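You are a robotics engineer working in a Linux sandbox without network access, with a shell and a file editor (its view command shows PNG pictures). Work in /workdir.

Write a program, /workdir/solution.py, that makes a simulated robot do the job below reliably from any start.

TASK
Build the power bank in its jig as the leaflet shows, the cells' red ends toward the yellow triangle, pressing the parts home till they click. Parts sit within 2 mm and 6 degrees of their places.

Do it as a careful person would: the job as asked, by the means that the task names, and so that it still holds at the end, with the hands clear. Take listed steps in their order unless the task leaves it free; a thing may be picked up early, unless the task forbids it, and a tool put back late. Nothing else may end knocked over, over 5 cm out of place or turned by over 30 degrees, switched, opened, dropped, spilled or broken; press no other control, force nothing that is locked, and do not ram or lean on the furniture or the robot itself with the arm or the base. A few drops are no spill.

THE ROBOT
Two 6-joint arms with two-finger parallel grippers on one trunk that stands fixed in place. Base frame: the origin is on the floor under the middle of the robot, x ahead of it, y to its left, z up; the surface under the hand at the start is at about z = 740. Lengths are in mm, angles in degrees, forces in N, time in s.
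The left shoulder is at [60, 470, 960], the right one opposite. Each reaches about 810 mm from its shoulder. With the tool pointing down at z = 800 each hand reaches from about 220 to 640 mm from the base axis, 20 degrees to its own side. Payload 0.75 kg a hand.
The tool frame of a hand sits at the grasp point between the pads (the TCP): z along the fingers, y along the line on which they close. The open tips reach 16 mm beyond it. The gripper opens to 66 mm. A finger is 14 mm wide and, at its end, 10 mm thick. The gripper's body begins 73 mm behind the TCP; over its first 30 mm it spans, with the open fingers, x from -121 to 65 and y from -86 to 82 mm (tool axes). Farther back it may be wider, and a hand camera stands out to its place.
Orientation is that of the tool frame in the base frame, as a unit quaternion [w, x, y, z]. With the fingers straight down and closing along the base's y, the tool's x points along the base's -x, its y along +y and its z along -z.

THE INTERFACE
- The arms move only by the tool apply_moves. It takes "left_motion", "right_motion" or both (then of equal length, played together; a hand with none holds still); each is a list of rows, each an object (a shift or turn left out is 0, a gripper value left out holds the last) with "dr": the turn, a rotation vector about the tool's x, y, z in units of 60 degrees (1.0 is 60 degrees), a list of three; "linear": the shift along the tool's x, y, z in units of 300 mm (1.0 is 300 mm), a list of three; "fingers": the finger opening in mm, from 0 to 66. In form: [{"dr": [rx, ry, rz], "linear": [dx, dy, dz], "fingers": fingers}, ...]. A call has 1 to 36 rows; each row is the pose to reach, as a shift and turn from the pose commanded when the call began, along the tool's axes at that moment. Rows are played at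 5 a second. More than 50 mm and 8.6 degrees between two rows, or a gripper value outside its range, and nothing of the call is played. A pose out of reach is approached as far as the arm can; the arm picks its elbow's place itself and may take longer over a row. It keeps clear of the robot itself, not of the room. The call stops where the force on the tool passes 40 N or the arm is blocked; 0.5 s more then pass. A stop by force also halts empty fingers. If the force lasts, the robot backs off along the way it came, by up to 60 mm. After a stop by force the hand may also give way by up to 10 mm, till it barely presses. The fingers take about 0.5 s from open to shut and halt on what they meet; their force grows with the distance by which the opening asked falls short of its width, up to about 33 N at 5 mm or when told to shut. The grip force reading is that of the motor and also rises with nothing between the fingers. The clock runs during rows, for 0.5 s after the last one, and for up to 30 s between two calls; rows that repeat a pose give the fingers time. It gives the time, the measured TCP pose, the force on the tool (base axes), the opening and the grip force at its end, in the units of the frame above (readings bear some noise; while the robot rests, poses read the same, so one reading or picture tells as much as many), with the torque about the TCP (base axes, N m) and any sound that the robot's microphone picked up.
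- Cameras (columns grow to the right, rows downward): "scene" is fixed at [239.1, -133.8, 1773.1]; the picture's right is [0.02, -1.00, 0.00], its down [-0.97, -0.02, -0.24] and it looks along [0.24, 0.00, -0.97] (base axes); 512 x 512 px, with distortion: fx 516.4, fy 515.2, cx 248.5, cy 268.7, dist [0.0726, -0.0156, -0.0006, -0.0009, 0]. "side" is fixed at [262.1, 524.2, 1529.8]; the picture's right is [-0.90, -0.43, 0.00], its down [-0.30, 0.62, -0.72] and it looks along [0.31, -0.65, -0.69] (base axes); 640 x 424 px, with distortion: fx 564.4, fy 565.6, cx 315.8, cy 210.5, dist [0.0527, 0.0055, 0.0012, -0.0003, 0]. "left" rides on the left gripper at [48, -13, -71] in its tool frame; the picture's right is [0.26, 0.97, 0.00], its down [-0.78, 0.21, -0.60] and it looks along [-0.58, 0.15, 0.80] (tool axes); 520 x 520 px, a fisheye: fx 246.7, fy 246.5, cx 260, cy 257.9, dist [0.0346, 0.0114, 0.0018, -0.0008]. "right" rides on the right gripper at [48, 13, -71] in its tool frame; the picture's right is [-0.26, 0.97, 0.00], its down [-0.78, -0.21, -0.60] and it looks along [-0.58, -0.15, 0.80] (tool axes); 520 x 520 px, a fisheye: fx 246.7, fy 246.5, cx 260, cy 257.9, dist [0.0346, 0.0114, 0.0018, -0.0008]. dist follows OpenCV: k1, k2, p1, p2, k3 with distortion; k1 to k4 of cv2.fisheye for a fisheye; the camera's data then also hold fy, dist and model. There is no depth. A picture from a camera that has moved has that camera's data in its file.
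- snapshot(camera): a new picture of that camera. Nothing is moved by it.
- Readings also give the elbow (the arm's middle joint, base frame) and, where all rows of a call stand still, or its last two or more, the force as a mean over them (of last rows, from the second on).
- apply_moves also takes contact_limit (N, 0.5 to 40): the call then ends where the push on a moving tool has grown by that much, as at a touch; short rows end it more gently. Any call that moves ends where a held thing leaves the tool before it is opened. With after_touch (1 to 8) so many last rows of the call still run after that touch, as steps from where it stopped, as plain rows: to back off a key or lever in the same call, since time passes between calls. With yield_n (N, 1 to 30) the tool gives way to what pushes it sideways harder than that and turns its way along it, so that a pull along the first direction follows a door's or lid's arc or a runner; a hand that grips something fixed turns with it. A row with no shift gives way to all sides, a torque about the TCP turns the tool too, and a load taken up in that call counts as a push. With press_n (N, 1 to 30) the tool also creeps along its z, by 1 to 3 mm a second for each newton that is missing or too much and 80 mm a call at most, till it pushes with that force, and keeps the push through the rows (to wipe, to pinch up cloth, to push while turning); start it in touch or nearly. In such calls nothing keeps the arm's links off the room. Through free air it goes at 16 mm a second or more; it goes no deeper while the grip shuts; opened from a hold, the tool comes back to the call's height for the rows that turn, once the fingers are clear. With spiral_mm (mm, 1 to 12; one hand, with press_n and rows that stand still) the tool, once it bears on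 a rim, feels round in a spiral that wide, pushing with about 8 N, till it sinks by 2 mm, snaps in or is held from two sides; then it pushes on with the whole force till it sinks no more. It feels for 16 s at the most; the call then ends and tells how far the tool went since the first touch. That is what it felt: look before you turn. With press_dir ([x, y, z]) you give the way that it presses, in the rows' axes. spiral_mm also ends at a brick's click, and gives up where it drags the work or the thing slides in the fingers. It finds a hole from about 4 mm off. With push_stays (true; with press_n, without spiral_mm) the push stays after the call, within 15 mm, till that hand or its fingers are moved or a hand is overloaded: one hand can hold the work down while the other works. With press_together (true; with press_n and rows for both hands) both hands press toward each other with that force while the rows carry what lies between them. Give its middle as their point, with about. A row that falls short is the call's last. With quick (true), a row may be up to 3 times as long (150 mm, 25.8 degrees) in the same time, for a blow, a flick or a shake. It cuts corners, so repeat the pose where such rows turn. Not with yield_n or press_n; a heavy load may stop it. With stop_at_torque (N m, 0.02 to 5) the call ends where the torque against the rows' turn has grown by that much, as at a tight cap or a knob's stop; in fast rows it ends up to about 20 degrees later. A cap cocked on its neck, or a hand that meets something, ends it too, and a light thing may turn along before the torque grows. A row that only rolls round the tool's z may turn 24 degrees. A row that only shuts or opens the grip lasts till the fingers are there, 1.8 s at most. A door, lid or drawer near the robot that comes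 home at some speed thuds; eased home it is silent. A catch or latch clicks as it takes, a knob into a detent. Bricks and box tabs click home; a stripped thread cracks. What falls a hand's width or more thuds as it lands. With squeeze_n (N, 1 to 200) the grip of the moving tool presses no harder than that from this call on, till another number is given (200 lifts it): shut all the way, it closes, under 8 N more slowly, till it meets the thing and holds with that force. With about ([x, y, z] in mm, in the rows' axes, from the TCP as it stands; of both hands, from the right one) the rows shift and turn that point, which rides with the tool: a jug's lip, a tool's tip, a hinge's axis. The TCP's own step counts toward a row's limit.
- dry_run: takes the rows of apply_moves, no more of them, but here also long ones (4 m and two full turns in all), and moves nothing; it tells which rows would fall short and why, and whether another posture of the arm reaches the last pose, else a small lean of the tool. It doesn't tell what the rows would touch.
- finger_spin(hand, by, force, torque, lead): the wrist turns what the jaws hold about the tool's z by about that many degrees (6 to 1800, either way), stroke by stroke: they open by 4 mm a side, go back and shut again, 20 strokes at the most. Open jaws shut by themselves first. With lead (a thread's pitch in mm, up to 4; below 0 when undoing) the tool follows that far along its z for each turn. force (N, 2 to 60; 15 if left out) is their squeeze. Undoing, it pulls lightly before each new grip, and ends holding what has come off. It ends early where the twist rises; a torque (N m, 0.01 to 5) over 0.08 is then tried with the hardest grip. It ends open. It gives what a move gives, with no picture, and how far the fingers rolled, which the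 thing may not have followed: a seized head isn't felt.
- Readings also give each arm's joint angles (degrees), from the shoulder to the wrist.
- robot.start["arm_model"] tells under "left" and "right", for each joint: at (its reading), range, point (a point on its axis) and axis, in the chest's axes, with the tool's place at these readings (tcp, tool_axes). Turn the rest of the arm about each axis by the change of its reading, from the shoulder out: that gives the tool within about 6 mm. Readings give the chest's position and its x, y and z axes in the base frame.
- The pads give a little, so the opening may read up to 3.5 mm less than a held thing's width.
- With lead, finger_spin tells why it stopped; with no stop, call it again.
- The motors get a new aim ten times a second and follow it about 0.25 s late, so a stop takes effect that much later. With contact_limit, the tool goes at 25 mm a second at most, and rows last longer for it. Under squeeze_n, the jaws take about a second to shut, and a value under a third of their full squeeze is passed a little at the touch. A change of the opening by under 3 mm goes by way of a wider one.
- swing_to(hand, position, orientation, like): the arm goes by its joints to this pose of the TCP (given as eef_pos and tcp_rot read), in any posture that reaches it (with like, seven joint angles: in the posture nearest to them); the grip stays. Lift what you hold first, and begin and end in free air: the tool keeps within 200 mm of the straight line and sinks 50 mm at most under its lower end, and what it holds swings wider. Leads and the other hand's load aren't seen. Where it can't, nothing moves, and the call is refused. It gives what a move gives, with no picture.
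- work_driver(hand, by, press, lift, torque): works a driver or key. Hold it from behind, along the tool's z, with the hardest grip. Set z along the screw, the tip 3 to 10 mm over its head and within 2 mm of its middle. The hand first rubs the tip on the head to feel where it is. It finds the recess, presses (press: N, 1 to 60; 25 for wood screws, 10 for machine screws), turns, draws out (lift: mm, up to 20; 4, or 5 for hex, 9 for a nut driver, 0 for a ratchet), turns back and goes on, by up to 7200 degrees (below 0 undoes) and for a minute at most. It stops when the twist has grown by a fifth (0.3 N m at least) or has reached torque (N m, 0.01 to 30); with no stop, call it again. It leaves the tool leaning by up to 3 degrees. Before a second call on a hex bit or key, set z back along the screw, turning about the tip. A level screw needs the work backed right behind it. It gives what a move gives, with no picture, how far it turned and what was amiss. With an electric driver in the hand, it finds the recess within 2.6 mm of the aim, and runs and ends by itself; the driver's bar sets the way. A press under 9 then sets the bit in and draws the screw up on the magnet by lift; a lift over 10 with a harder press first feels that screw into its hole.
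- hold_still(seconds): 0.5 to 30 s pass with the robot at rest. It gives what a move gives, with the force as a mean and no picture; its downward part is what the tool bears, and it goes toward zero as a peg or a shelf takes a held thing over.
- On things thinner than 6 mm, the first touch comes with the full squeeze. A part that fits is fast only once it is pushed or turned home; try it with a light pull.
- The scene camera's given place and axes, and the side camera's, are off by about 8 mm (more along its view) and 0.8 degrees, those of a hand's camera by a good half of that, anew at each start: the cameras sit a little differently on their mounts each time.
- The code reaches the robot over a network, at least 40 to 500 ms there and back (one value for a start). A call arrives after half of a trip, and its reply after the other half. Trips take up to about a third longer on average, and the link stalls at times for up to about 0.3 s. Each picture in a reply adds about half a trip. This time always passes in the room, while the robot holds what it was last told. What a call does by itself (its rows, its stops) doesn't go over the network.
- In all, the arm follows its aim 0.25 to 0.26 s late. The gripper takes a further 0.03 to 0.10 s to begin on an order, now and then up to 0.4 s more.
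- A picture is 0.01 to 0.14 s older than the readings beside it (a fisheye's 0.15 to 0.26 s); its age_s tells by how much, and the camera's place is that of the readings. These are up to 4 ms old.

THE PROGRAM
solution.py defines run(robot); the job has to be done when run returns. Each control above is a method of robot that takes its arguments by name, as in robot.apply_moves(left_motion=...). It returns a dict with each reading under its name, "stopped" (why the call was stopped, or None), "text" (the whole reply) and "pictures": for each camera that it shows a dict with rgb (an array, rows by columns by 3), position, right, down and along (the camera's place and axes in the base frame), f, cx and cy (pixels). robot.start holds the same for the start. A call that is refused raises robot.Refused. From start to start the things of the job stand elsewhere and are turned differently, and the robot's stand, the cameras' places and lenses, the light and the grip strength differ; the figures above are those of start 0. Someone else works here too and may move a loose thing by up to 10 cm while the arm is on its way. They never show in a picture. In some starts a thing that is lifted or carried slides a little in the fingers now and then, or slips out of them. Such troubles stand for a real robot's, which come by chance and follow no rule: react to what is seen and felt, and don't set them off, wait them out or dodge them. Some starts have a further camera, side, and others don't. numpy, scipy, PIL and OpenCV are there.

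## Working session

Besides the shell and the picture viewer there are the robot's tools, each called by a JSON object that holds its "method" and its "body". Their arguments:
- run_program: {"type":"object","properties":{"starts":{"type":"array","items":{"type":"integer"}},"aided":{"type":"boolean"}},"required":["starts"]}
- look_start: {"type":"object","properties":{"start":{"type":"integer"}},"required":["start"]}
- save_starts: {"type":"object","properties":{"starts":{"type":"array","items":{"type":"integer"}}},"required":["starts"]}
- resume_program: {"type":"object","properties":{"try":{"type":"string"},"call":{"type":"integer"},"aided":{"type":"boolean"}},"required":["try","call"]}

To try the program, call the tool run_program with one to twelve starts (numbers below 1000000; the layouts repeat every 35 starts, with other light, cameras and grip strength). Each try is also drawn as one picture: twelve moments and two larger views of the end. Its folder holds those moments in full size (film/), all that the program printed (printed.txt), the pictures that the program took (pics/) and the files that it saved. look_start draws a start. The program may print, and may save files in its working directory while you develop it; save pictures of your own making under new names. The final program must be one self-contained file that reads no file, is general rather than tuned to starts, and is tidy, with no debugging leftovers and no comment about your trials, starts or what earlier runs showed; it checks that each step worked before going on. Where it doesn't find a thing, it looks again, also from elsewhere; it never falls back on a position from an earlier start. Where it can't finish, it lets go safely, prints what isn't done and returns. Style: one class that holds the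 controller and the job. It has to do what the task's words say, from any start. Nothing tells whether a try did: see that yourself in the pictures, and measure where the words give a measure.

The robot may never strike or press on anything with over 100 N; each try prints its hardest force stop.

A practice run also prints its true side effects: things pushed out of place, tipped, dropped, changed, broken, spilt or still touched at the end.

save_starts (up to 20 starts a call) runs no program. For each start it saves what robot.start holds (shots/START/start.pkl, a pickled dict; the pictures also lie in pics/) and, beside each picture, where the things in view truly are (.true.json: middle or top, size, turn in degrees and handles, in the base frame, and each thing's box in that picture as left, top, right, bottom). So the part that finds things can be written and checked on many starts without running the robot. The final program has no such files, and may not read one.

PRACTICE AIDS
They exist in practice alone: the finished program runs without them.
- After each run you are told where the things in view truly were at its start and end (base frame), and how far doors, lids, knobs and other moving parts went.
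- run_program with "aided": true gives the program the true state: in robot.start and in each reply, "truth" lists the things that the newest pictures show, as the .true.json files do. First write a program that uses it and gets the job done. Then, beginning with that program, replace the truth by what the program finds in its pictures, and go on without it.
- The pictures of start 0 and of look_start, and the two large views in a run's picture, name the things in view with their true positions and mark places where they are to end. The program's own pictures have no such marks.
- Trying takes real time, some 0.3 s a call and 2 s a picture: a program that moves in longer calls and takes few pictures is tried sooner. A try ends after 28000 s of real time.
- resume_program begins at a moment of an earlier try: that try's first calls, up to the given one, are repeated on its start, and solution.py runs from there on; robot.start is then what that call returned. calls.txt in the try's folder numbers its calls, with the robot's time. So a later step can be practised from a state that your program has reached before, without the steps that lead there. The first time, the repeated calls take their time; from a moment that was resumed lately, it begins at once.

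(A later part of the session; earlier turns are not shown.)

```bash
cd /workdir; cat src/a_head.py src/b_solids.py src/c_models.py src/e_arms.py
```

```text
"""Builds the power bank in its jig.

Every part is described by a few convex solids. Their edges are fitted to the
pictures of the hand cameras, which gives the place of a part, its seat in the
fingers and the place of the jig. The same fits calibrate the arms. The joints'
friction is compensated in joint space.

Lengths are in mm; poses are 4 x 4 matrices; angles are in radians unless a
function says otherwise.
"""
from contextlib import suppress
from itertools import product
from types import SimpleNamespace as Record

import cv2
import numpy as np
from scipy.optimize import linprog
from scipy.spatial import ConvexHull

cv2.setNumThreads(1)

DEG = np.pi / 180
UP = np.array([0.0, 0.0, 1.0])
TABLE = 740.0


# ---------------------------------------------------------------- rigid poses

def shift(x=0.0, y=0.0, z=0.0):
    pose = np.eye(4)
    pose[:3, 3] = x, y, z
    return pose


def twist(step):
    """The pose that turns by the rotation vector step[3:] and shifts by step[:3]."""
    pose = shift(*step[:3])
    pose[:3, :3] = cv2.Rodrigues(np.array(step[3:], float))[0]
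    return pose


def turn(x=0.0, y=0.0, z=0.0):
    """The pose that turns by a rotation vector given in degrees."""
    return twist([0, 0, 0, x * DEG, y * DEG, z * DEG])


def untwist(pose):
    rot = pose[:3, :3]
    axis = np.array([rot[2, 1] - rot[1, 2], rot[0, 2] - rot[2, 0], rot[1, 0] - rot[0, 1]]) / 2
    sine, cosine = np.linalg.norm(axis), (np.trace(rot) - 1) / 2
    if cosine < -0.99:
        return np.r_[pose[:3, 3], cv2.Rodrigues(rot)[0].ravel()]
    return np.r_[pose[:3, 3], axis * np.arctan2(sine, cosine) / max(sine, 1e-12)]


def inverse(pose):
    result = np.eye(4)
    result[:3, :3] = pose[:3, :3].T
    result[:3, 3] = -pose[:3, :3].T @ pose[:3, 3]
    return result


def apply(pose, points):
    return np.asarray(points, float) @ pose[:3, :3].T + pose[:3, 3]


def unit(vectors):
    return vectors / np.maximum(np.linalg.norm(vectors, axis=-1, keepdims=True), 1e-12)


def heading(pose):
    """The direction of a pose's x axis on the table, in degrees."""
    return np.arctan2(pose[1, 0], pose[0, 0]) / DEG


def spun(pose, yaw):
    """A pose turned about the vertical through its origin by yaw degrees."""
    return shift(*pose[:3, 3]) @ turn(z=yaw) @ shift(*-pose[:3, 3]) @ pose


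def spread(*sigmas):
    """Standard deviations of three shifts in mm and three turns in degrees."""
    return np.array(sigmas, float) * [1, 1, 1, DEG, DEG, DEG]


# --------------------------------------------------------------------- solids

def box(x0, x1, y0, y1, z0, z1):
    return np.array(list(product((x0, x1), (y0, y1), (z0, z1))), float)


def slab(length, width, z0, z1, radius=0.0):
    """A centred block whose upright edges may be rounded."""
    if not radius:
        return box(-length / 2, length / 2, -width / 2, width / 2, z0, z1)
    return np.array([(sx * (length / 2 - radius + radius * np.cos(a)),
                      sy * (width / 2 - radius + radius * np.sin(a)), z)
                     for sx, sy, z in product((1, -1), (1, -1), (z0, z1))
                     for a in np.linspace(0, np.pi / 2, 5)])


def rod(*rings, axis=2, at=(0, 0, 0)):
    """A solid of revolution from rings, each a radius and a place along the axis."""
    angles = np.arange(20) * np.pi / 10
    points = np.array([(1.008 * r * np.cos(a), 1.008 * r * np.sin(a), z)
                       for r, z in rings for a in angles])
    return np.roll(points, axis + 1, axis=1) + at


def mirrored(points, *axes):
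    copies = [np.array(points, float)]
    for axis in axes:
        copies += [copy * np.where(np.arange(3) == axis, -1, 1) for copy in copies]
    return copies


def shape(*groups):
    """Faces and edges of convex solids; a group is a colour followed by corner lists.

    An edge holds its ends, the normals of its two faces and, if its solid is a flat mark, the normal of that.
    """
    planes, colours, owners, edges, solids = [], [], [], [], []
    for colour, *members in groups:
        for corners in members:
            hull = ConvexHull(corners)
            faces = []
            for plane in hull.equations:
                if not any(np.abs(plane - face).max() < 1e-5 for face in faces):
                    faces.append(plane)
            faces = np.array(faces)
            lies_on = np.abs(corners @ faces[:, :3].T + faces[:, 3]) < 1e-5
            shared = lies_on.T.astype(int) @ lies_on
            for i, j in zip(*np.nonzero(np.triu(shared >= 2, 1))):
                ends = corners[lies_on[:, i] & lies_on[:, j]]
                edges.append([ends[0], ends[-1], faces[i, :3], faces[j, :3], np.ptp(corners, axis=0) < 0.2])
            planes += list(faces)
            colours += [colour] * len(faces)
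            owners += [len(solids)] * len(faces)
            solids.append(corners)
    corners = np.vstack(solids)
    return Record(planes=np.array(planes, np.float32), colours=np.array(colours, float),
                  owners=np.array(owners), starts=np.searchsorted(owners, range(len(solids))),
                  edges=np.array(edges), solids=solids, points=corners, low=corners.min(0), high=corners.max(0),
                  corners=box(*np.c_[corners.min(0), corners.max(0)].ravel()))


# --------------------------------------------------------------------- models
# A part's origin is its middle; built in, its x axis points to the jig's triangle.

WOOD, BLUE, ORANGE, RUST = (205, 165, 115), (85, 125, 155), (190, 100, 55), (150, 75, 45)
SLATE, GREY, WHITE, BLACK = (72, 78, 88), (92, 93, 95), (215, 210, 198), (42, 41, 42)
YELLOW, GREEN, RED, NAVY = (205, 170, 35), (70, 135, 70), (200, 40, 35), (40, 65, 130)
SILVER, SKY, PAPER = (175, 175, 178), (140, 170, 190), (195, 190, 178)


def part_shape(height, *groups):
    """A shape whose solids are given from its underside up."""
    return shape(*[(colour, *[solid - (0, 0, height / 2) for solid in solids]) for colour, *solids in groups])


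def jig_shape():
    end = np.vstack([box(88.4, 94.4, 12.4, 30.4, 12.5, 23.7), box(90.25, 94.4, 12.4, 30.4, 26.5, 26.5)[::2]])
    side = np.vstack([box(76.4, 88.4, 24.4, 30.4, 12.5, 23.7), box(76.4, 88.4, 26.25, 30.4, 26.5, 26.5)[::2]])
    triangle = np.array([(x, y, z) for x, y in ((96, 12), (96, -12), (112.9, 0)) for z in (12.5, 25.4)])
    return shape((SLATE, slab(226.6, 82.8, 0, 12.5)), (GREY, slab(167.6, 31.6, 12.5, 19.4)),
                 (WHITE, *mirrored(end, 0, 1), *mirrored(side, 0, 1)), (YELLOW, triangle))


def cradles_shape():
    rails = [slab(39, 1.4, 5, 9) + (x, y + side, 0) for x, y, side in product((-8, -106), (-48, -107.5), (-10, 10))]
    rails += [slab(1.4, 20.5, 5, 9) + (x + side, -107, 0) for x, side in product((120.5, 67), (-4.8, 4.8))]
    stands = [slab(length, width, 5, 13) + (x, y, 0) for x, y, length, width in (
        (-52, 108, 150, 30), (-52, 28, 150, 30), (100, 108, 12, 24), (100, 50, 7, 12), (100, -40, 9, 14))]
    return shape((SLATE, *rails, *stands))


def lower_shell_shape():
    ribs = [box(x0, x1, -20.6, 20.6, 2, 11.7)
            for x0, x1 in ((-81.55, -80.4), (-57.95, -56.1), (9.95, 12.36), (78.5, 81.46))]
    signs = [sign + (x, 0, 0) for x in (0, 68.5)
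             for mark in (box(-48, -45, 6, 16, 2, 2.05), box(-1, 2, 6, 16, 2, 2.05), box(-4.5, 5.5, 9.5, 12.5, 2, 2.05))
             for sign in mirrored(mark, 1)]
    return part_shape(
        13.4, (RUST, slab(175.8, 45.2, 0, 2), *mirrored(box(-80.4, -57.95, 13, 20.6, 2, 7.7), 1)),
        (ORANGE, *mirrored(box(-87.9, 87.9, 22.6, 23.9, 0, 11.2), 1), *mirrored(box(-80, 80, 20.6, 21.8, 2, 13.4), 1),
         *mirrored(box(86.4, 87.9, 17.5, 22.6, 2, 11.2), 0, 1), *ribs, box(-56.1, 78.5, -1.45, 1.45, 2, 11.1)),
        (BLACK, *signs))


def upper_shell_shape():
    roof = [box(*extent, 8.8, 10.8) for extent in (
        (-87.9, -75.5, -23.9, 23.9), (-62.8, 87.9, -23.9, 23.9), (-75.5, -62.8, 17.2, 23.9),
        (-75.5, -62.8, -7, -3.5), (-75.5, -62.8, -23.9, -17), (-75.5, -74.3, -17, -7), (-64.1, -62.8, -17, -7))]
    return part_shape(10.8, (ORANGE, *roof, *mirrored(box(-87.9, 87.9, 22.4, 23.9, 0, 8.8), 1),
                             *mirrored(box(86.4, 87.9, 17.4, 22.4, 0, 8.8), 0, 1)))


def panel_shape(colour, *marks):
    return part_shape(18.6, (colour, slab(6, 33.9, 0, 18.6), slab(1.6, 38.7, 0, 18.6)), *marks)


def finger_shapes(side):
    """The wedge of a finger and the bulk behind it, with the tip on the closing plane."""
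    wedge = np.vstack([box(-5, 5, 0, 1.5, 16, 16)[::2], box(-22.7, 14.85, 4.9, 23.6, -34, -34)[::2]])
    bulk = [box(-26, 17, 4.9, 27.5, -75, -34), rod((9.5, 5), (9.5, 27.5), axis=1, at=(15.5, 0, -49))]
    return [shape((BLACK, *[solid * (1, side, 1) + (4, 0, 0) for solid in solids])) for solids in ([wedge], bulk)]


FINGERS = {side: finger_shapes(side) for side in (1, -1)}
DESK = shape((WOOD, box(100, 1300, -1500, 1500, TABLE - 40, TABLE)))
MAT = shape((WOOD, slab(120, 120, -10, 0)))
BACKDROP = shape(((150, 145, 135), box(-3000, 3000, -3000, 3000, 100, 200)))
JIG = jig_shape()
TRAY = shape((BLUE, slab(299.2, 279.2, 0, 5, 8)))
CRADLES = cradles_shape()
LOWER_SHELL = lower_shell_shape()
UPPER_SHELL = upper_shell_shape()
CELL = shape((GREEN, rod((8.75, -32.3), (8.75, 25), axis=0)), (RED, rod((8.75, 25), (8.75, 32.3), axis=0)),
             (WOOD, rod((4.3, 32.3), (4.3, 32.35), axis=0), rod((8.7, -32.35), (8.7, -32.3), axis=0)))
CHARGE_BOARD = part_shape(
    5, (NAVY, slab(22, 40, 0, 1.6)), (SILVER, rod((2.2, 1.6), (2.2, 5), at=(0, -12, 0))),
    (BLACK, *mirrored(box(6.1, 7.15, -4.3, 18, 1.6, 1.9), 0), box(-7.15, 7.15, -4.3, -3.2, 1.6, 1.9),
     box(-7.15, 7.15, 16.9, 18, 1.6, 1.9)))
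BUTTON = part_shape(15, (BLACK, rod((4.5, 0), (4.5, 14.2), (3.8, 15))))
INDICATOR = part_shape(9.6, (WHITE, slab(12, 20, 0, 9)), (BLACK, slab(10.2, 18.1, 9, 9.05)),
                       (SKY, *[box(-3.6, 3.6, y - 1.5, y + 1.5, 9.05, 9.1) for y in (-6.3, -2.1, 2.1, 6.3)]))
TORCH_PANEL = panel_shape(WHITE, (YELLOW, *[box(3, 3.1, y - 3, y + 3, 6.3, 12.3) for y in (-10, 0, 10)]))
PORT_PANEL = panel_shape(BLACK, (SILVER, box(-3.1, -3, 0, 14.2, 5.6, 12.6), box(-3.1, -3, -13.4, -3.6, 6.9, 11.3)),
                         (NAVY, box(-3.15, -3.1, 1.2, 13, 6.8, 11.4)),
                         (BLACK, box(-3.15, -3.1, -12.2, -4.8, 8.1, 10.1)))
WINDOW = part_shape(3, (BLACK, slab(17, 25, 1.8, 3, 2), slab(12, 20, 0, 1.8)))


# ----------------------------------------------------------------------- arms
# Joint angles are in degrees: waist, shoulder, elbow, swivel, pitch and roll.

LINK, CRANK, HAND, TIP = 300.0, 60.0, 200.0, 16.0
REACH = 591.0
JOINT_LOW = np.array([-120, -95, 10, -150, 12, -168])
JOINT_HIGH = np.array([120, 69, 165, 150, 121, 168])
STIFFNESS = np.array([100, 265, 227, 37, 37, 20]) * 1000 * DEG
FRICTION = np.array([0.09, 0.9, 0.3, 0.07, 0.14, 0.12])
DOWN = np.diag([-1.0, 1.0, -1.0, 1.0])


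def tool_pose(shoulder, joints):
    waist, lift, elbow, swivel, pitch, roll = joints
    return (shift(*shoulder) @ turn(z=waist) @ turn(y=lift) @ shift(CRANK, 0, LINK) @ turn(y=elbow)
            @ shift(z=LINK) @ turn(z=swivel) @ turn(y=pitch) @ turn(z=roll) @ shift(z=HAND))


def joint_angles(shoulder, poses):
    """The joint angles for a tool pose, or for an array of them."""
    x, y, z = np.moveaxis(poses[..., :3, 3] - HAND * poses[..., :3, 2] - shoulder, -1, 0)
    upper, crank = np.hypot(LINK, CRANK), np.arctan2(CRANK, LINK)
    bend = np.arccos(np.clip((x * x + y * y + z * z - upper ** 2 - LINK ** 2) / (2 * upper * LINK), -1, 1))
    lift = np.arctan2(np.hypot(x, y), z) - np.arctan2(LINK * np.sin(bend), upper + LINK * np.cos(bend))
    waist = np.arctan2(y, x)
    cosine, sine = np.cos(waist)[..., None], np.sin(waist)[..., None]
    out = cosine * poses[..., 0, :] + sine * poses[..., 1, :]
    aside = cosine * poses[..., 1, :] - sine * poses[..., 0, :]
    cosine, sine = np.cos(lift + bend)[..., None], np.sin(lift + bend)[..., None]
    across, along = cosine * out - sine * poses[..., 2, :], sine * out + cosine * poses[..., 2, :]
    return np.stack([waist, lift - crank, bend + crank, np.arctan2(aside[..., 2], across[..., 2]),
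                     np.arccos(np.clip(along[..., 2], -1, 1)), np.arctan2(along[..., 1], -along[..., 0])], -1) / DEG


def within_reach(joints):
    least_elbow = 2 * np.arccos(REACH / (np.hypot(LINK, CRANK) + LINK)) + np.arctan2(CRANK, LINK)
    return (joints[..., 2] * DEG > least_elbow) & ((joints > JOINT_LOW) & (joints < JOINT_HIGH)).all(-1)


def droop(joints):
    """How far the motors must aim beyond the joints to bear the arm's weight."""
    upper, fore = np.sin(np.cumsum(joints[1:3]) * DEG)
    return np.array([0, -0.5 - 0.72 * upper - 0.54 * fore, -0.4 * fore, 0, 0, 0])


def joint_errors(calibration, joints):
    """How far the links stand off their motors: a constant, and a sag under their own weight."""
    upper, fore, hand = np.moveaxis(np.sin(np.cumsum(joints[..., [1, 2, 4]], -1) * DEG), -1, 0)
    errors = np.zeros_like(joints) + calibration[:6]
    errors[..., [1, 2, 4]] += calibration[6:9] * np.stack([(upper + fore) / 2 - 0.7, fore - 0.8, hand], -1)
    return errors


def camera_mount(side, calibration):
    """The pose of a hand's camera in the tool frame; side is 1 on the left and -1 on the right."""
    axes = np.array([[0.2558 * side, 0.9667, 0], [-0.776, 0.2049 * side, -0.5965], [-0.5765, 0.1532 * side, 0.8026]])
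    place = np.array([48, -13 * side, -71]) + calibration[9:12]
    return camera_pose(dict(right=axes[0], down=axes[1], along=axes[2], position=place)) @ turn(*calibration[12:15])


def read_pose(reply, name):
    w, *axis = unit(np.array(reply[name + "_tcp_rot"], float))
    return twist([*reply[name + "_eef_pos"], *(unit(np.array(axis)) * 2 * np.arctan2(np.linalg.norm(axis), w))])


def quaternion(pose):
    rotation = untwist(pose)[3:]
    angle = np.linalg.norm(rotation)
    return [float(value) for value in (np.cos(angle / 2), *(unit(rotation) * np.sin(angle / 2)))]


def finger_bodies(tool, gap):
    """The two wedges, followed by the two bulks."""
    return [body(FINGERS[side][piece], tool @ shift(y=side * gap / 2)) for piece in (0, 1) for side in (1, -1)]
```

```bash
cd /workdir; cat src/f_grips.py src/h_control.py
```

```text
# ---------------------------------------------------------------------- grips

def skin(corners, spacing):
    """Points all over a solid with eight corners."""
    corners = corners.reshape(2, 2, 2, 3)
    counts = [int(np.linalg.norm(np.diff(corners, axis=axis), axis=-1).max() / spacing) + 2 for axis in range(3)]
    shares = np.array(list(product(*[np.linspace(0, 1, count) for count in counts])))
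    shares = shares[((shares == 0) | (shares == 1)).any(1)]
    return np.einsum("in,jn,kn,ijkl->nl", *[np.array([1 - share, share]) for share in shares.T], corners)


WEDGE = np.where(box(0, 1, 0, 1, 0, 1)[:, 2:], box(-1, 9, 0.4, 2, 0, TIP), box(-18.7, 18.9, 4.9, 23.6, -34, 0))
FINGER_SKIN = np.vstack([skin(box(-7, 7, 0, 10, 13, TIP), 1.8), skin(box(-7, 7, 0, 10, -8, 10), 3.6), skin(WEDGE, 5)])
HAND_SKIN = np.vstack([skin(solid, 12) for solid in (
    box(-40, 40, -86, 86, -110, -73), box(30, 65, -33, 33, -100, -62), box(-121, -40, -36, 36, -120, -73),
    box(-22, 29, -61, 61, -73, -38), box(-45, 45, -45, 45, -240, -120))])
HAND_ENDS = np.array([(-121, 0, -73, 1), (65, 0, -62, 1)])
CORNER, GRAIN = np.array([160.0, -520.0]), 0.5
MARGINS = (0.5, 1.5, 3.5, 8.0)
TRUNK_FRONT, TRUNK_TOP = 189.0, 822.0


def relief_of(bodies):
    """Height maps of bodies and of the robot's trunk, each grown sideways by one of the margins."""
    heights = np.full((1320, 1840), TABLE, np.float32)
    heights[:int((TRUNK_FRONT - CORNER[0]) / GRAIN)] = TRUNK_TOP
    for thing in bodies:
        model, (rot, place) = thing.model, (thing.pose[:3, :3], thing.pose[:3, 3])
        for corners, planes in zip(model.solids, np.split(model.planes, model.starts[1:])):
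            corners, normals = apply(thing.pose, corners), planes[:, :3] @ rot.T
            cells = np.round((corners[:, :2] - CORNER) / GRAIN).astype(np.int32)
            low, high = np.clip(cells.min(0), 0, heights.shape), np.clip(cells.max(0) + 1, 0, heights.shape)
            if (high <= low).any() or corners[:, 2].max() <= TABLE:
                continue
            x, y = (CORNER[axis] + GRAIN * np.arange(low[axis], high[axis]) for axis in (0, 1))
            top = np.full(high - low, corners[:, 2].max())
            for normal, offset in zip(normals, planes[:, 3] - normals @ place):
                if normal[2] > 0.1:
                    top = np.minimum(top, -(offset + normal[0] * x[:, None] + normal[1] * y) / normal[2])
            hull = cv2.convexHull((cells - low)[:, ::-1].copy())
            covered = cv2.fillConvexPoly(np.zeros(top.shape, np.uint8), hull, 1)
            window = heights[low[0]:high[0], low[1]:high[1]]
            np.maximum(window, top * covered, out=window, casting="unsafe")
    return [cv2.dilate(heights, np.ones((int(2 * margin / GRAIN) + 1,) * 2, np.uint8)) for margin in MARGINS]


def height_at(heights, points):
    cells = np.clip(((points[..., :2] - CORNER) / GRAIN + 0.5).astype(int), 0, np.array(heights.shape) - 1)
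    return heights[cells[..., 0], cells[..., 1]]


def overlap(maps, points):
    """For each height map, how far the points must rise to be above it."""
    cells = np.clip(((points[:, :2] - CORNER) / GRAIN + 0.5).astype(int), 0, np.array(maps[0].shape) - 1)
    return np.array([(heights[cells[:, 0], cells[:, 1]] - points[:, 2]).max() for heights in maps])


def finger_overlap(relief, tool, gap):
    fingers = FINGER_SKIN + (0, gap / 2, 0)
    return overlap(relief[:3], apply(tool, np.vstack([fingers, fingers * (1, -1, 1)])))


def hand_overlap(relief, tool):
    return overlap(relief[3:], apply(tool, HAND_SKIN))[0] + 4


def apart(sort, first, second):
    """How far the corners of a kind of part lie apart in two poses, on the level and in height."""
    corners = apply(first, sort.model.corners)
    gaps = np.array([np.abs(apply(second @ twin, sort.model.corners) - corners) for twin in sort.twins])
    gaps = gaps[(gaps ** 2).sum((1, 2)).argmin()]
    return np.hypot(gaps[:, 0], gaps[:, 1]).max(), gaps[:, 2].max()


def same_room(model, first, second):
    """Whether a model takes up about the same room in two poses, whichever way round it is."""
    both = np.array([apply(inverse(one) @ other, model.points) for one, other in ((first, second), (second, first))])
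    return np.maximum(model.low - both, both - model.high).max() < 3


def lies_level(pose):
    return np.abs(pose[2, :3]).max() > np.cos(1.5 * DEG)


def keeping_level(pose, sigma):
    """The spread of a fit in which a part that lies level is expected to stay so."""
    return np.minimum(sigma, spread(99, 99, 99, 0.2, 0.2, 99)) if lies_level(pose) else sigma


def standing(model, pose, level):
    """A pose raised or lowered so that the model stands on a level."""
    return shift(z=level - apply(pose, model.points)[:, 2].min()) @ pose


def leaning(model, pose, relief):
    """The pose in which a model comes to rest when it is lowered onto a relief."""
    points = apply(pose, skin(model.corners, 3))
    points = points[points[:, 2] < points[:, 2].min() + 1]
    levers = np.c_[np.ones(len(points)), points[:, :2] - pose[:2, 3]]
    rise, along, across = linprog([1, 0, 0], -levers, points[:, 2] - height_at(relief[0], points),
                                  bounds=[(None, None), (-0.5, 0.5), (-0.5, 0.5)]).x
    return shift(*pose[:3, 3]) @ twist([0, 0, rise, across, -along, 0]) @ shift(*-pose[:3, 3]) @ pose


def grips(width, yaw, point, depth, cost=0.0, corner=0, pitches=(0, 8, 16, 24, 32, 40, 47), widest=66):
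    """Ways to pinch a part at a point, which the pads cover by depth, from an opening of widest at the most.

    With yaw 0 the fingers close along the part's y. Leaning pads meet the point with
    their middle, or with their lower or upper corner if corner is 1 or -1.
    """
    found = []
    for flip, pitch in product((0, 180), sorted({sign * pitch for pitch in pitches for sign in (1, -1)})):
        touch = np.array([np.sign(-pitch) * (6.5 - depth) * corner, 0, TIP - depth])
        pose = shift(*point) @ turn(z=yaw + flip) @ DOWN @ turn(y=pitch) @ shift(*-touch)
        found.append(Record(pose=pose, width=width, touch=touch, cost=cost, widest=widest))
    return found


def in_stances(stances, ways):
    """Grips that are given for a part as it lies in each of some stances."""
    return [Record(**dict(vars(way), pose=inverse(stance) @ way.pose)) for stance in stances for way in ways]


def tilting_grips(width, height, depth, corner):
    """Grips that lean so far that they can stand a part up or lay it down, from its top or its bottom."""
    return in_stances(FLAT, grips(width, 0, (0, 0, height), depth, 4, corner, (40, 45, 50, 56)))


def long_grips(width, places, height, depth, scale, cost=0, corner=0):
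    """Grips across a long part; those far from its middle cost more."""
    return [way for x in places for way in grips(width, 0, (x, 0, height), depth, cost + (x / scale) ** 2, corner)]


def slanting_grips(top):
    """Grips across a shell whose walls end at top, with one finger lower than the other."""
    return [way for roll in (11, -11, 18, -18) for x in (0, -25) for way in in_stances(
        [turn(x=roll)], grips(49, 0, (x, 0, top - abs(roll) * 0.42), 2.2, 9 - x / 10, 0, (0, 16, 32)))]


def kind(model, colour, ways, stances, press=None, **traits):
    """A kind of part, with its grips, the ways in which it can lie and the point at which it is pressed home.

    twins are turns that make no difference to it; alike is a turn that does, but cannot be seen.
    It meets the rim of its seat at rim above it and lies at rest above it till it is pressed;
    it is taken out again if it lies beside or above its seat by more than leeway.
    It is held with squeeze and pressed with force at the most. A load on a delicate part
    levers the charge board out of its catch.
    """
    usual = dict(twins=np.eye(4)[None], alike=None, rim=0.0, rest=1.0, leeway=(4, 14), squeeze=15, force=20,
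                 delicate=False)
    return Record(model=model, colour=colour, grips=ways, stances=stances, press=press, **{**usual, **traits})


FLAT = (np.eye(4), turn(x=180))
ON_SIDE = (turn(y=90), turn(y=-90))
CELL_GRIPS = (long_grips(18, (0, 10, -10, 20, -20), 0, 2.5, 12) + long_grips(18, (0, 18, -18), 0, 1.2, 12, 6, 1))
BOARD_GRIPS = grips(40, 0, (0, 0, -1.7), 0.9, 0, 1) + grips(22, 90, (0, 0, -1.7), 0.9, 1, 1)
INDICATOR_GRIPS = (grips(20, 0, (0, 0, 2), 2.2, 0, 1) + grips(12, 90, (0, 0, 2), 2.2, 0, 1)
                   + tilting_grips(20, 2.6, 1.2, 0))
BUTTON_GRIPS = (grips(9, 0, (0, 0, 5), 2.2, 0, 1) + grips(9, 0, (0, 0, 6), 1.7, 4, 1, (0, 12, 24))
                + tilting_grips(9, 4, 2.2, -1)
                + in_stances(ON_SIDE[:1], grips(9, 0, (0, 0, 0), 2, 1, 1) + grips(15, 90, (0, 0, 0.5), 2, 1, 1)))
PANEL_GRIPS = ([way for y in (0, 6, -6) for way in grips(6, 90, (0, y, 7), 2.2, abs(y) / 6)]
               + grips(38.7, 0, (0, 0, 6), 2.5, 3, 1) + tilting_grips(38.7, 6, 1.2, -1)
               + in_stances(ON_SIDE, grips(18.6, 90, (0, 0, 0.8), 2, 1, 1) + grips(38.7, 0, (0, 0, 0), 1.3, 3, 1)))
WINDOW_GRIPS = grips(17, 90, (0, 0, 0.9), 1.3, 0, 1) + grips(25, 0, (0, 0, 0.9), 1.3, 0, 1)
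LOWER_SHELL_GRIPS = (long_grips(47.8, (0, -25, -50), -1, 4, 25) + long_grips(47.8, (0, -25, 25), 2.5, 2, 25, 4)
                     + slanting_grips(4.5) + grips(2.9, 0, (-6, 0, 1.5), 3, 8, widest=11))
UPPER_SHELL_GRIPS = (long_grips(47.8, (0, -20, -40), 0.5, 3.5, 11) + long_grips(47.8, (0,), 3, 2, 11, 4)
                     + slanting_grips(5.4) + long_grips(47.8, (0, 60), 4.9, 1.1, 25, 10))
KINDS = {
    "lower shell": kind(LOWER_SHELL, RUST, LOWER_SHELL_GRIPS, FLAT, rim=7.1, rest=0, leeway=(2, 2), squeeze=25),
    "cell": kind(CELL, GREEN, CELL_GRIPS, FLAT[:1], (0, 0, 9), rest=7, force=24,
                 twins=np.array([turn(x=roll) for roll in (0, 8, -8, 16, -16, 22, -22, 28, -28, 33, -33)])),
    "charge board": kind(CHARGE_BOARD, NAVY, BOARD_GRIPS, FLAT, (0, 5, -0.6)),
    "indicator": kind(INDICATOR, (135, 138, 140), INDICATOR_GRIPS, FLAT + ON_SIDE, (0, -3.5, 4.3), alike=turn(z=180),
                      force=16, delicate=True),
    "button": kind(BUTTON, BLACK, BUTTON_GRIPS, FLAT + ON_SIDE[:1], (0, 1.5, 7.5), alike=turn(x=180), force=13,
                   delicate=True, twins=np.array([turn(z=yaw) for yaw in range(0, 360, 30)])),
    "torch panel": kind(TORCH_PANEL, WHITE, PANEL_GRIPS, FLAT + ON_SIDE, (0, 0, 9.3), alike=turn(x=180), rim=9.7,
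                        rest=2),
    "port panel": kind(PORT_PANEL, BLACK, PANEL_GRIPS, FLAT + ON_SIDE, (0, 0, 9.3), rim=9.7, rest=2),
    "upper shell": kind(UPPER_SHELL, ORANGE, UPPER_SHELL_GRIPS, FLAT, (0, 0, 5.4), rim=9.4, rest=2, leeway=(2.5, 4.2),
                        squeeze=25),
    "window": kind(WINDOW, BLACK, WINDOW_GRIPS, FLAT, (0, 0, 1.5), alike=turn(z=180))}

# The leaflet's steps: each part with the place of its middle above the lower shell's underside.
STEPS = (("lower shell", 0, 0, 6.7), ("cell", -23.1, 11, 11), ("cell", 45.4, 11, 11), ("cell", -23.1, -11, 11),
         ("cell", 45.4, -11, 11), ("charge board", -69.2, 0, 10.2), ("indicator", -69.2, 6.85, 14.1),
         ("button", -69.2, -12, 16.8), ("torch panel", 84.7, 0, 11.3), ("port panel", -84.7, 0, 11.3),
         ("upper shell", 0, 0, 16.6), ("window", -69.2, 6.85, 23.3))
BED = 19.4

# What is tried in turn when a part has popped out: a part to lift a little, so that its catch or
# that of the charge board can take again, and a part to press.
REMEDIES = ((None, "port panel"), (None, "torch panel"), (None, "port panel"), (None, "torch panel"),
            ("port panel", "port panel"), ("torch panel", "torch panel"), (None, "button"),
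            ("button", "indicator"), ("indicator", "indicator"), (None, "button"))

# Where the parts board has stands for parts.
STANDS = {"lower shell": (-52, 108), "upper shell": (-52, 28), "charge board": (100, 108), "indicator": (100, 50),
          "window": (100, -40)}


def stand_of(name):
    return shift(*STANDS[name], CRADLES.high[2] - KINDS[name].model.low[2])


# ------------------------------------------------------------ controller and job

CALIBRATION_SPREAD = np.r_[1.5, 2, 2, 2.5, 2.5, 2.5, 1, 1, 1, 4, 4, 4, 0.6, 0.6, 0.6]
STATE_SPREAD = np.r_[CALIBRATION_SPREAD, CALIBRATION_SPREAD, 20, 20, 3, 20, 20, 3]
CRUISE = 835.0
MIDDLE = np.array([400.0, -100.0])
DETOUR_COST = 4.0
SURE_MATCH, GOOD_MATCH, POOR_MATCH = 0.65, 0.52, 0.35
LEAST_MERIT, HIGH_MERIT = 8.0, 32.0
NOTHING = Record(merit=-np.inf, score=0.0, pose=None)

# Where each arm takes the pictures that calibrate it: offsets from the jig or the parts board, and a yaw.
LEFT_STOPS = ((0, -20, 170, 0), (-60, 0, 90, -90), (0, 20, 80, -170), (-80, -60, 130, 70), (40, 0, 80, 0),
              (-50, 0, 70, -30))
RIGHT_STOPS = ((-40, -40, 190, 0), (-100, -100, 100, 90), (80, -120, 100, 170), (-100, 60, 130, -70), (60, -60, 90, 0),
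               (-120, -120, 80, 30))


def cheapest_route(taking, leaving):
    """The cost and the steps of the cheapest way from place 0 to place 1.

    The arguments hold a cost for each place and each way to hold. A step tells whether
    the part is left or taken, at which place, and in which way.
    """
    rest = np.where(np.arange(len(taking)) == 1, 0, np.inf)
    for _ in range(4):
        onward = (leaving + rest[:, None]).min(0) + DETOUR_COST
        rest = (taking + onward).min(1)
        rest[1] = 0
    steps, place = [], 0
    while place != 1 and np.isfinite(rest[place]):
        way = (taking[place] + onward).argmin()
        goal = (leaving[:, way] + rest).argmin()
        steps, place = steps + [(0, place, way), (1, goal, way)], goal
    return rest[0], steps


def new_step():
    """The record of what happens while one part is built in."""
    return Record(clicked=False, tried=[], presses=0, refusals=0, searches=0, mishaps=0, nudge=0.0)


def circles(radii, length, phase):
    """Offsets in x, y and yaw by which a part of some length circles about its place."""
    beats = np.arange(len(radii))
    return radii[:, None] * np.c_[np.cos(0.85 * beats + phase), np.sin(0.85 * beats + phase),
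                                  np.sin(0.53 * beats + phase) / length / DEG]


class Mishap(Exception):
    """A step did not go as planned."""


class PowerBankBuilder:
    """Drives the two arms and does the job."""

    def __init__(self, robot):
        self.robot = robot
        self.left, self.right = self.arms = [self.new_arm("left", 1, 0), self.new_arm("right", -1, 15)]
        self.jig = Record(name="jig", model=JIG, pose=None, slots=slice(30, 33))
        self.tray = Record(name="parts board", model=TRAY, pose=None, slots=slice(33, 36))
        self.state, self.covariance = np.zeros(36), np.diag(STATE_SPREAD ** 2)
        self.parts = [Record(name=name, kind=KINDS[name], model=KINDS[name].model, seat=shift(*place), pose=None,
                             last_seen=None, home=None, done=False, doubtful=False, in_hand=None, grip=None)
                      for name, *place in STEPS]
        self.obstacles, self.first_tones = [], {}
        self.calibrated, self.step, self.clicks, self.given_up = False, new_step(), 0, 0
        self.note(robot.start)

    def new_arm(self, name, side, first_slot):
        start = self.robot.start
        shoulder = np.round(np.add(start["arm_model"][name]["point"][1], start["chest position"]))
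        return Record(name=name, side=side, shoulder=shoulder, slots=slice(first_slot, first_slot + 15),
                      command=read_pose(start, name), joints=None, gap=66.0, force=None, held=None, parked=False,
                      lead=np.zeros(6), bias=np.zeros(6))

    # ------------------------------------------------------------------ motion

    def note(self, reply):
        """Takes over the readings of a reply.

        A part clicks home with a snap and comes out again with a pop. The upper shell is let go
        above its catch, so a snap while it is held is that of a part under it.
        """
        heard = str(reply.get("heard"))
        self.clicks += heard.count("snap") - heard.count("pop")
        covering = any(arm.held and arm.held.model is UPPER_SHELL for arm in self.arms)
        self.step.clicked |= "snap" in heard and not covering
        for arm in self.arms:
            if arm.name + "_eef_pos" in reply:
                arm.joints = joint_angles(arm.shoulder, read_pose(reply, arm.name))
                arm.gap, arm.force = reply[arm.name + "_finger_gap"], np.array(reply[arm.name + "_force"])
        return reply

    @property
    def clicked(self):
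        return self.step.clicked

    @property
    def loose(self):
        """How many of the parts that were built in have popped out again."""
        return sum(part.done for part in self.parts if part.kind.press) - self.clicks - self.given_up

    def hand(self, arm, joints=None, state=None):
        """Where the tool truly is."""
        joints = arm.joints if joints is None else joints
        calibration = (self.state if state is None else state)[arm.slots]
        return tool_pose(arm.shoulder, joints + joint_errors(calibration, joints))

    def holder(self, part):
        return next((arm for arm in self.arms if arm.held is part), None)

    def solve(self, arm, pose):
        """The motor angles that truly bring the tool to a pose."""
        links = joint_angles(arm.shoulder, pose)
        calibration = self.state[arm.slots]
        return links - joint_errors(calibration, links - joint_errors(calibration, links))

    def reaches(self, arm, pose):
        return within_reach(self.solve(arm, pose))

    def aim(self, arm, joints):
        """The command under which the motors come to rest at these angles."""
        return joints + droop(joints) + FRICTION * arm.lead + arm.bias

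    def synchronise(self, arm):
        """Gives the arm an absolute command, from which the relative ones are reckoned."""
        arm.lead, arm.bias = np.zeros(6), np.zeros(6)
        arm.command = tool_pose(arm.shoulder, self.aim(arm, arm.joints))
        with suppress(self.robot.Refused):
            self.note(self.robot.swing_to(hand=arm.name, position=arm.command[:3, 3].tolist(),
                                          orientation=quaternion(arm.command)))

    def play(self, arm, aims, gap=None, **options):
        """Commands the motors through a list of joint angles."""
        path = [arm.command]
        for aim in aims:
            last = path[-1]
            step = untwist(inverse(last) @ tool_pose(arm.shoulder, aim))
            count = int(max(np.linalg.norm(step[:3]) / 46, np.linalg.norm(step[3:]) / DEG / 8)) + 1
            path += [last @ twist(step * (index + 1) / count) for index in range(count)]
        for begin in range(1, len(path), 20):
            poses = path[begin:begin + 20]
            steps = [untwist(inverse(arm.command) @ pose) for pose in poses]
            rows = [dict(linear=(step[:3] / 300).tolist(), dr=(step[3:] / DEG / 60).tolist()) for step in steps]
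            if gap is not None:
                rows = [dict(row, fingers=float(gap)) for row in rows]
            try:
                reply = self.note(self.robot.apply_moves(**{arm.name + "_motion": rows}, **options))
            except self.robot.Refused as refusal:
                raise Mishap(f"a move of the {arm.name} arm was refused: {refusal}") from refusal
            arm.command = poses[-1]
            if reply["stopped"]:
                arm.command = read_pose(reply, arm.name)
                raise Mishap(f"the {arm.name} arm was stopped: {reply['stopped']}")

    def glide(self, arm, path, gap=None, free=True, holds=2, start=None):
        """Follows joint angles, leading each motor by its friction; coming down in free air, it learns the rest."""
        aims, last = [], arm.joints if start is None else start
        falling = np.diff([self.hand(arm, joints)[2, 3] for joints in ([last] + path)[-2:]]) < 0
        for joints in path:
            arm.lead = np.clip(arm.lead + (joints - last) / 0.005, -1, 1)
            aims.append(self.aim(arm, joints))
            last = joints
        self.play(arm, aims + aims[-1:] * holds, gap)
        if free and falling:
            arm.bias = arm.bias + 0.45 * np.clip(last - arm.joints, -3, 3)
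            if np.abs(arm.bias).max() > 1.8:
                self.synchronise(arm)

    def line(self, arm, start, goal, stride):
        """Joint angles along which the tool goes straight, while its roll joint turns evenly."""
        first, last = self.hand(arm, start), self.hand(arm, goal)
        lean = np.arccos(np.clip(first[:3, 2] @ last[:3, 2], -1, 1)) / DEG
        swing = np.abs(goal - start)[[0, 3, 5]].sum() + lean
        count = int(np.ceil(max(np.linalg.norm((last - first)[:3, 3]) / stride, swing / 6.5, 1)))
        path = []
        for share in np.arange(1, count + 1) / count:
            pose = self.hand(arm, start + share * (goal - start))
            pose[:3, 3] = (first + share * (last - first))[:3, 3]
            joints = self.solve(arm, pose)
            path.append(joints if joints[2] > min(start[2], goal[2]) - 3 else start + share * (goal - start))
        return path

    def move(self, arm, *poses, stride=35.0, gap=None, free=True):
        path, start = [], arm.joints
        for pose in poses:
            path += self.line(arm, start, self.solve(arm, pose), stride)
            start = path[-1]
        self.glide(arm, path, gap, free)

    def swing_in(self, arm, pose, point, rise=5.0, free=True):
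        """Comes down on a pose slowly, rocking about a point of the tool so that no joint sticks."""
        pivot = shift(*apply(pose, point)) @ turn(z=self.solve(arm, pose)[0])
        start = self.solve(arm, shift(z=rise) @ pivot @ turn(x=1.1, y=-1.1) @ inverse(pivot) @ pose)
        path = self.line(arm, arm.joints, start, 3.0) + self.line(arm, start, self.solve(arm, pose), rise / 7.5)
        self.glide(arm, path, free=free, holds=3)

    def miss(self, arm, pose, point):
        """How far a point of the tool is from where a pose has it."""
        return apply(self.hand(arm), point) - apply(pose, point)

    def settle(self, arm, pose, point, tolerance, tries=6):
        """Swings in until a point of the tool is in its place; tells how far off it is left.

        A held part that has come down too far may be about to click, and is not lifted again.
        """
        for _ in range(tries):
            miss = self.miss(arm, pose, point)
            sunk = arm.held and miss[2] < -2 and np.hypot(*miss[:2]) < 1.3
            if self.clicked or sunk or np.linalg.norm(miss * (1, 1, 0.6)) < tolerance:
                break
            self.swing_in(arm, pose, point)
            tolerance *= 1.15
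        return self.miss(arm, pose, point)

    def above(self, arm, pose, height=CRUISE):
        """A pose at a height over another, drawn in toward the shoulder as far as needed."""
        inward = unit((arm.shoulder - pose[:3, 3]) * (1, 1, 0))
        for step in range(0, 120, 10):
            raised = shift(*(step * inward + UP * max(height - pose[2, 3], 0))) @ pose
            if self.reaches(arm, raised):
                break
        return raised

    def way_out(self, arm, pose, height):
        """The poses that lead up from a pose, and back from the leaflets to where the hand can turn."""
        raised = self.above(arm, pose, height)
        limit = min([np.inf] + [thing.model.low[0] - 100 for thing in self.obstacles if thing.model.high[2] > CRUISE])
        drawn = shift(min(limit - raised[0, 3], 0)) @ raised
        return [raised, drawn] if raised[0, 3] > limit + 5 and self.reaches(arm, drawn) else [raised]

    def crossing(self, arm, pose, height):
        """The poses by which the hand gets from where it is to above a pose, at a height."""
        return self.way_out(arm, self.hand(arm), height) + self.way_out(arm, pose, height)[::-1]

    def carrying_height(self, arm, pose):
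        """How low a held part can be carried to a pose, so that it does not fall far if it slips."""
        relief = [np.maximum(heights, TABLE + 26) for heights in relief_of(self.scenery(arm.held))]
        load = apply(arm.held.in_hand, skin(arm.held.model.corners, 8))
        stops = [self.solve(arm, stop) for stop in self.crossing(arm, pose, CRUISE)]
        path = stops[:1] + [joints for ends in zip(stops, stops[1:]) for joints in self.line(arm, *ends, 8)]
        excess = [max(overlap(relief[3:], apply(tool, load))[0], finger_overlap(relief[1:], tool, arm.gap)[2],
                      hand_overlap(relief, tool)) for tool in (self.hand(arm, joints) for joints in path)]
        return CRUISE + min(max(excess) + 14, 0)

    def travel(self, arm, pose, gap=None):
        """Goes up, across and down to a pose."""
        here = self.hand(arm)
        if np.hypot(*(pose - here)[:2, 3]) < 15 and np.linalg.norm(untwist(inverse(here) @ pose)[3:]) < 10 * DEG:
            self.move(arm, pose, stride=12, gap=gap)
        elif arm.held:
            self.move(arm, *self.crossing(arm, pose, self.carrying_height(arm, pose)), pose, stride=12, gap=gap)
        else:
            self.move(arm, *self.crossing(arm, pose, CRUISE), pose, stride=30, gap=gap)

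    def park(self, arm):
        if not arm.parked:
            self.travel(arm, shift(300, arm.side * 600, 900) @ DOWN)
            arm.parked = True

    def take_turn(self, arm):
        """Gets the other arm out of the way."""
        self.park(self.right if arm is self.left else self.left)
        arm.parked = False

    def set_gap(self, arm, gap, **options):
        self.play(arm, [joint_angles(arm.shoulder, arm.command)] * 3, gap, **options)

    def wrist_turns(self, arm, joints, point, offsets):
        """The turns of the wrist joints that give a point of the tool offsets in x, y and yaw.

        The wrist follows small orders to which the larger joints stick.
        """
        tools = [self.hand(arm, joints + step) for step in np.eye(7, 6)[3:] * 0.01]
        places = np.array([[*apply(tool, point)[:2], untwist(tool @ inverse(tools[3]))[5] / DEG] for tool in tools])
        return np.array(offsets) @ np.linalg.inv((places[:3] - places[3]) / 0.01) @ np.eye(6)[3:]

    def wiggle(self, arm, pose, point, length, phase):
        """Feels for an opening: a point of the tool circles ever wider about its place in a pose, and sinks by 3 mm."""
        radii = np.r_[np.linspace(0, 3, 26), 2, 1, 0]
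        miss = np.r_[self.miss(arm, pose, point)[:2], untwist(self.hand(arm) @ inverse(pose))[5] / DEG]
        path = np.array([self.solve(arm, shift(z=-depth) @ pose) for depth in np.linspace(0, 3, len(radii))])
        start = np.r_[self.solve(arm, shift(z=0.1) @ pose)[:3], arm.joints[3:]]
        path += self.wrist_turns(arm, path[0], point, circles(radii, length, phase) - miss)
        self.glide(arm, list(path), free=False, start=start)

    def push(self, arm, pose, point, force):
        """Bears down with a point of the tool, which the wrist keeps over the place that a pose gives it."""
        turns = self.wrist_turns(arm, arm.joints, point, [*np.clip(-self.miss(arm, pose, point)[:2], -2.5, 2.5), 0])
        heights = np.array([apply(self.hand(arm, arm.joints + step), point)[2] for step in np.eye(7, 6) * 0.01])
        wind = (heights[6] - heights[:6]) * force / (0.01 * DEG) / STIFFNESS
        arm.lead = np.clip(np.r_[wind[:3], turns[3:]] / 0.1, -1, 1)
        start, goal = joint_angles(arm.shoulder, arm.command), self.aim(arm, arm.joints + turns) + wind
        self.play(arm, [start + (goal - start) * share for share in (0.3, 0.6, 0.8, 1, 1, 1)])

    def bear_down(self, arm, pose, point, most):
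        """Pushes harder and harder, till a part clicks home or the tool has sunk far below a pose."""
        for force in np.linspace(0, most, 7)[1:]:
            if not self.clicked and self.miss(arm, pose, point)[2] > -8:
                self.push(arm, pose, point, force)
```

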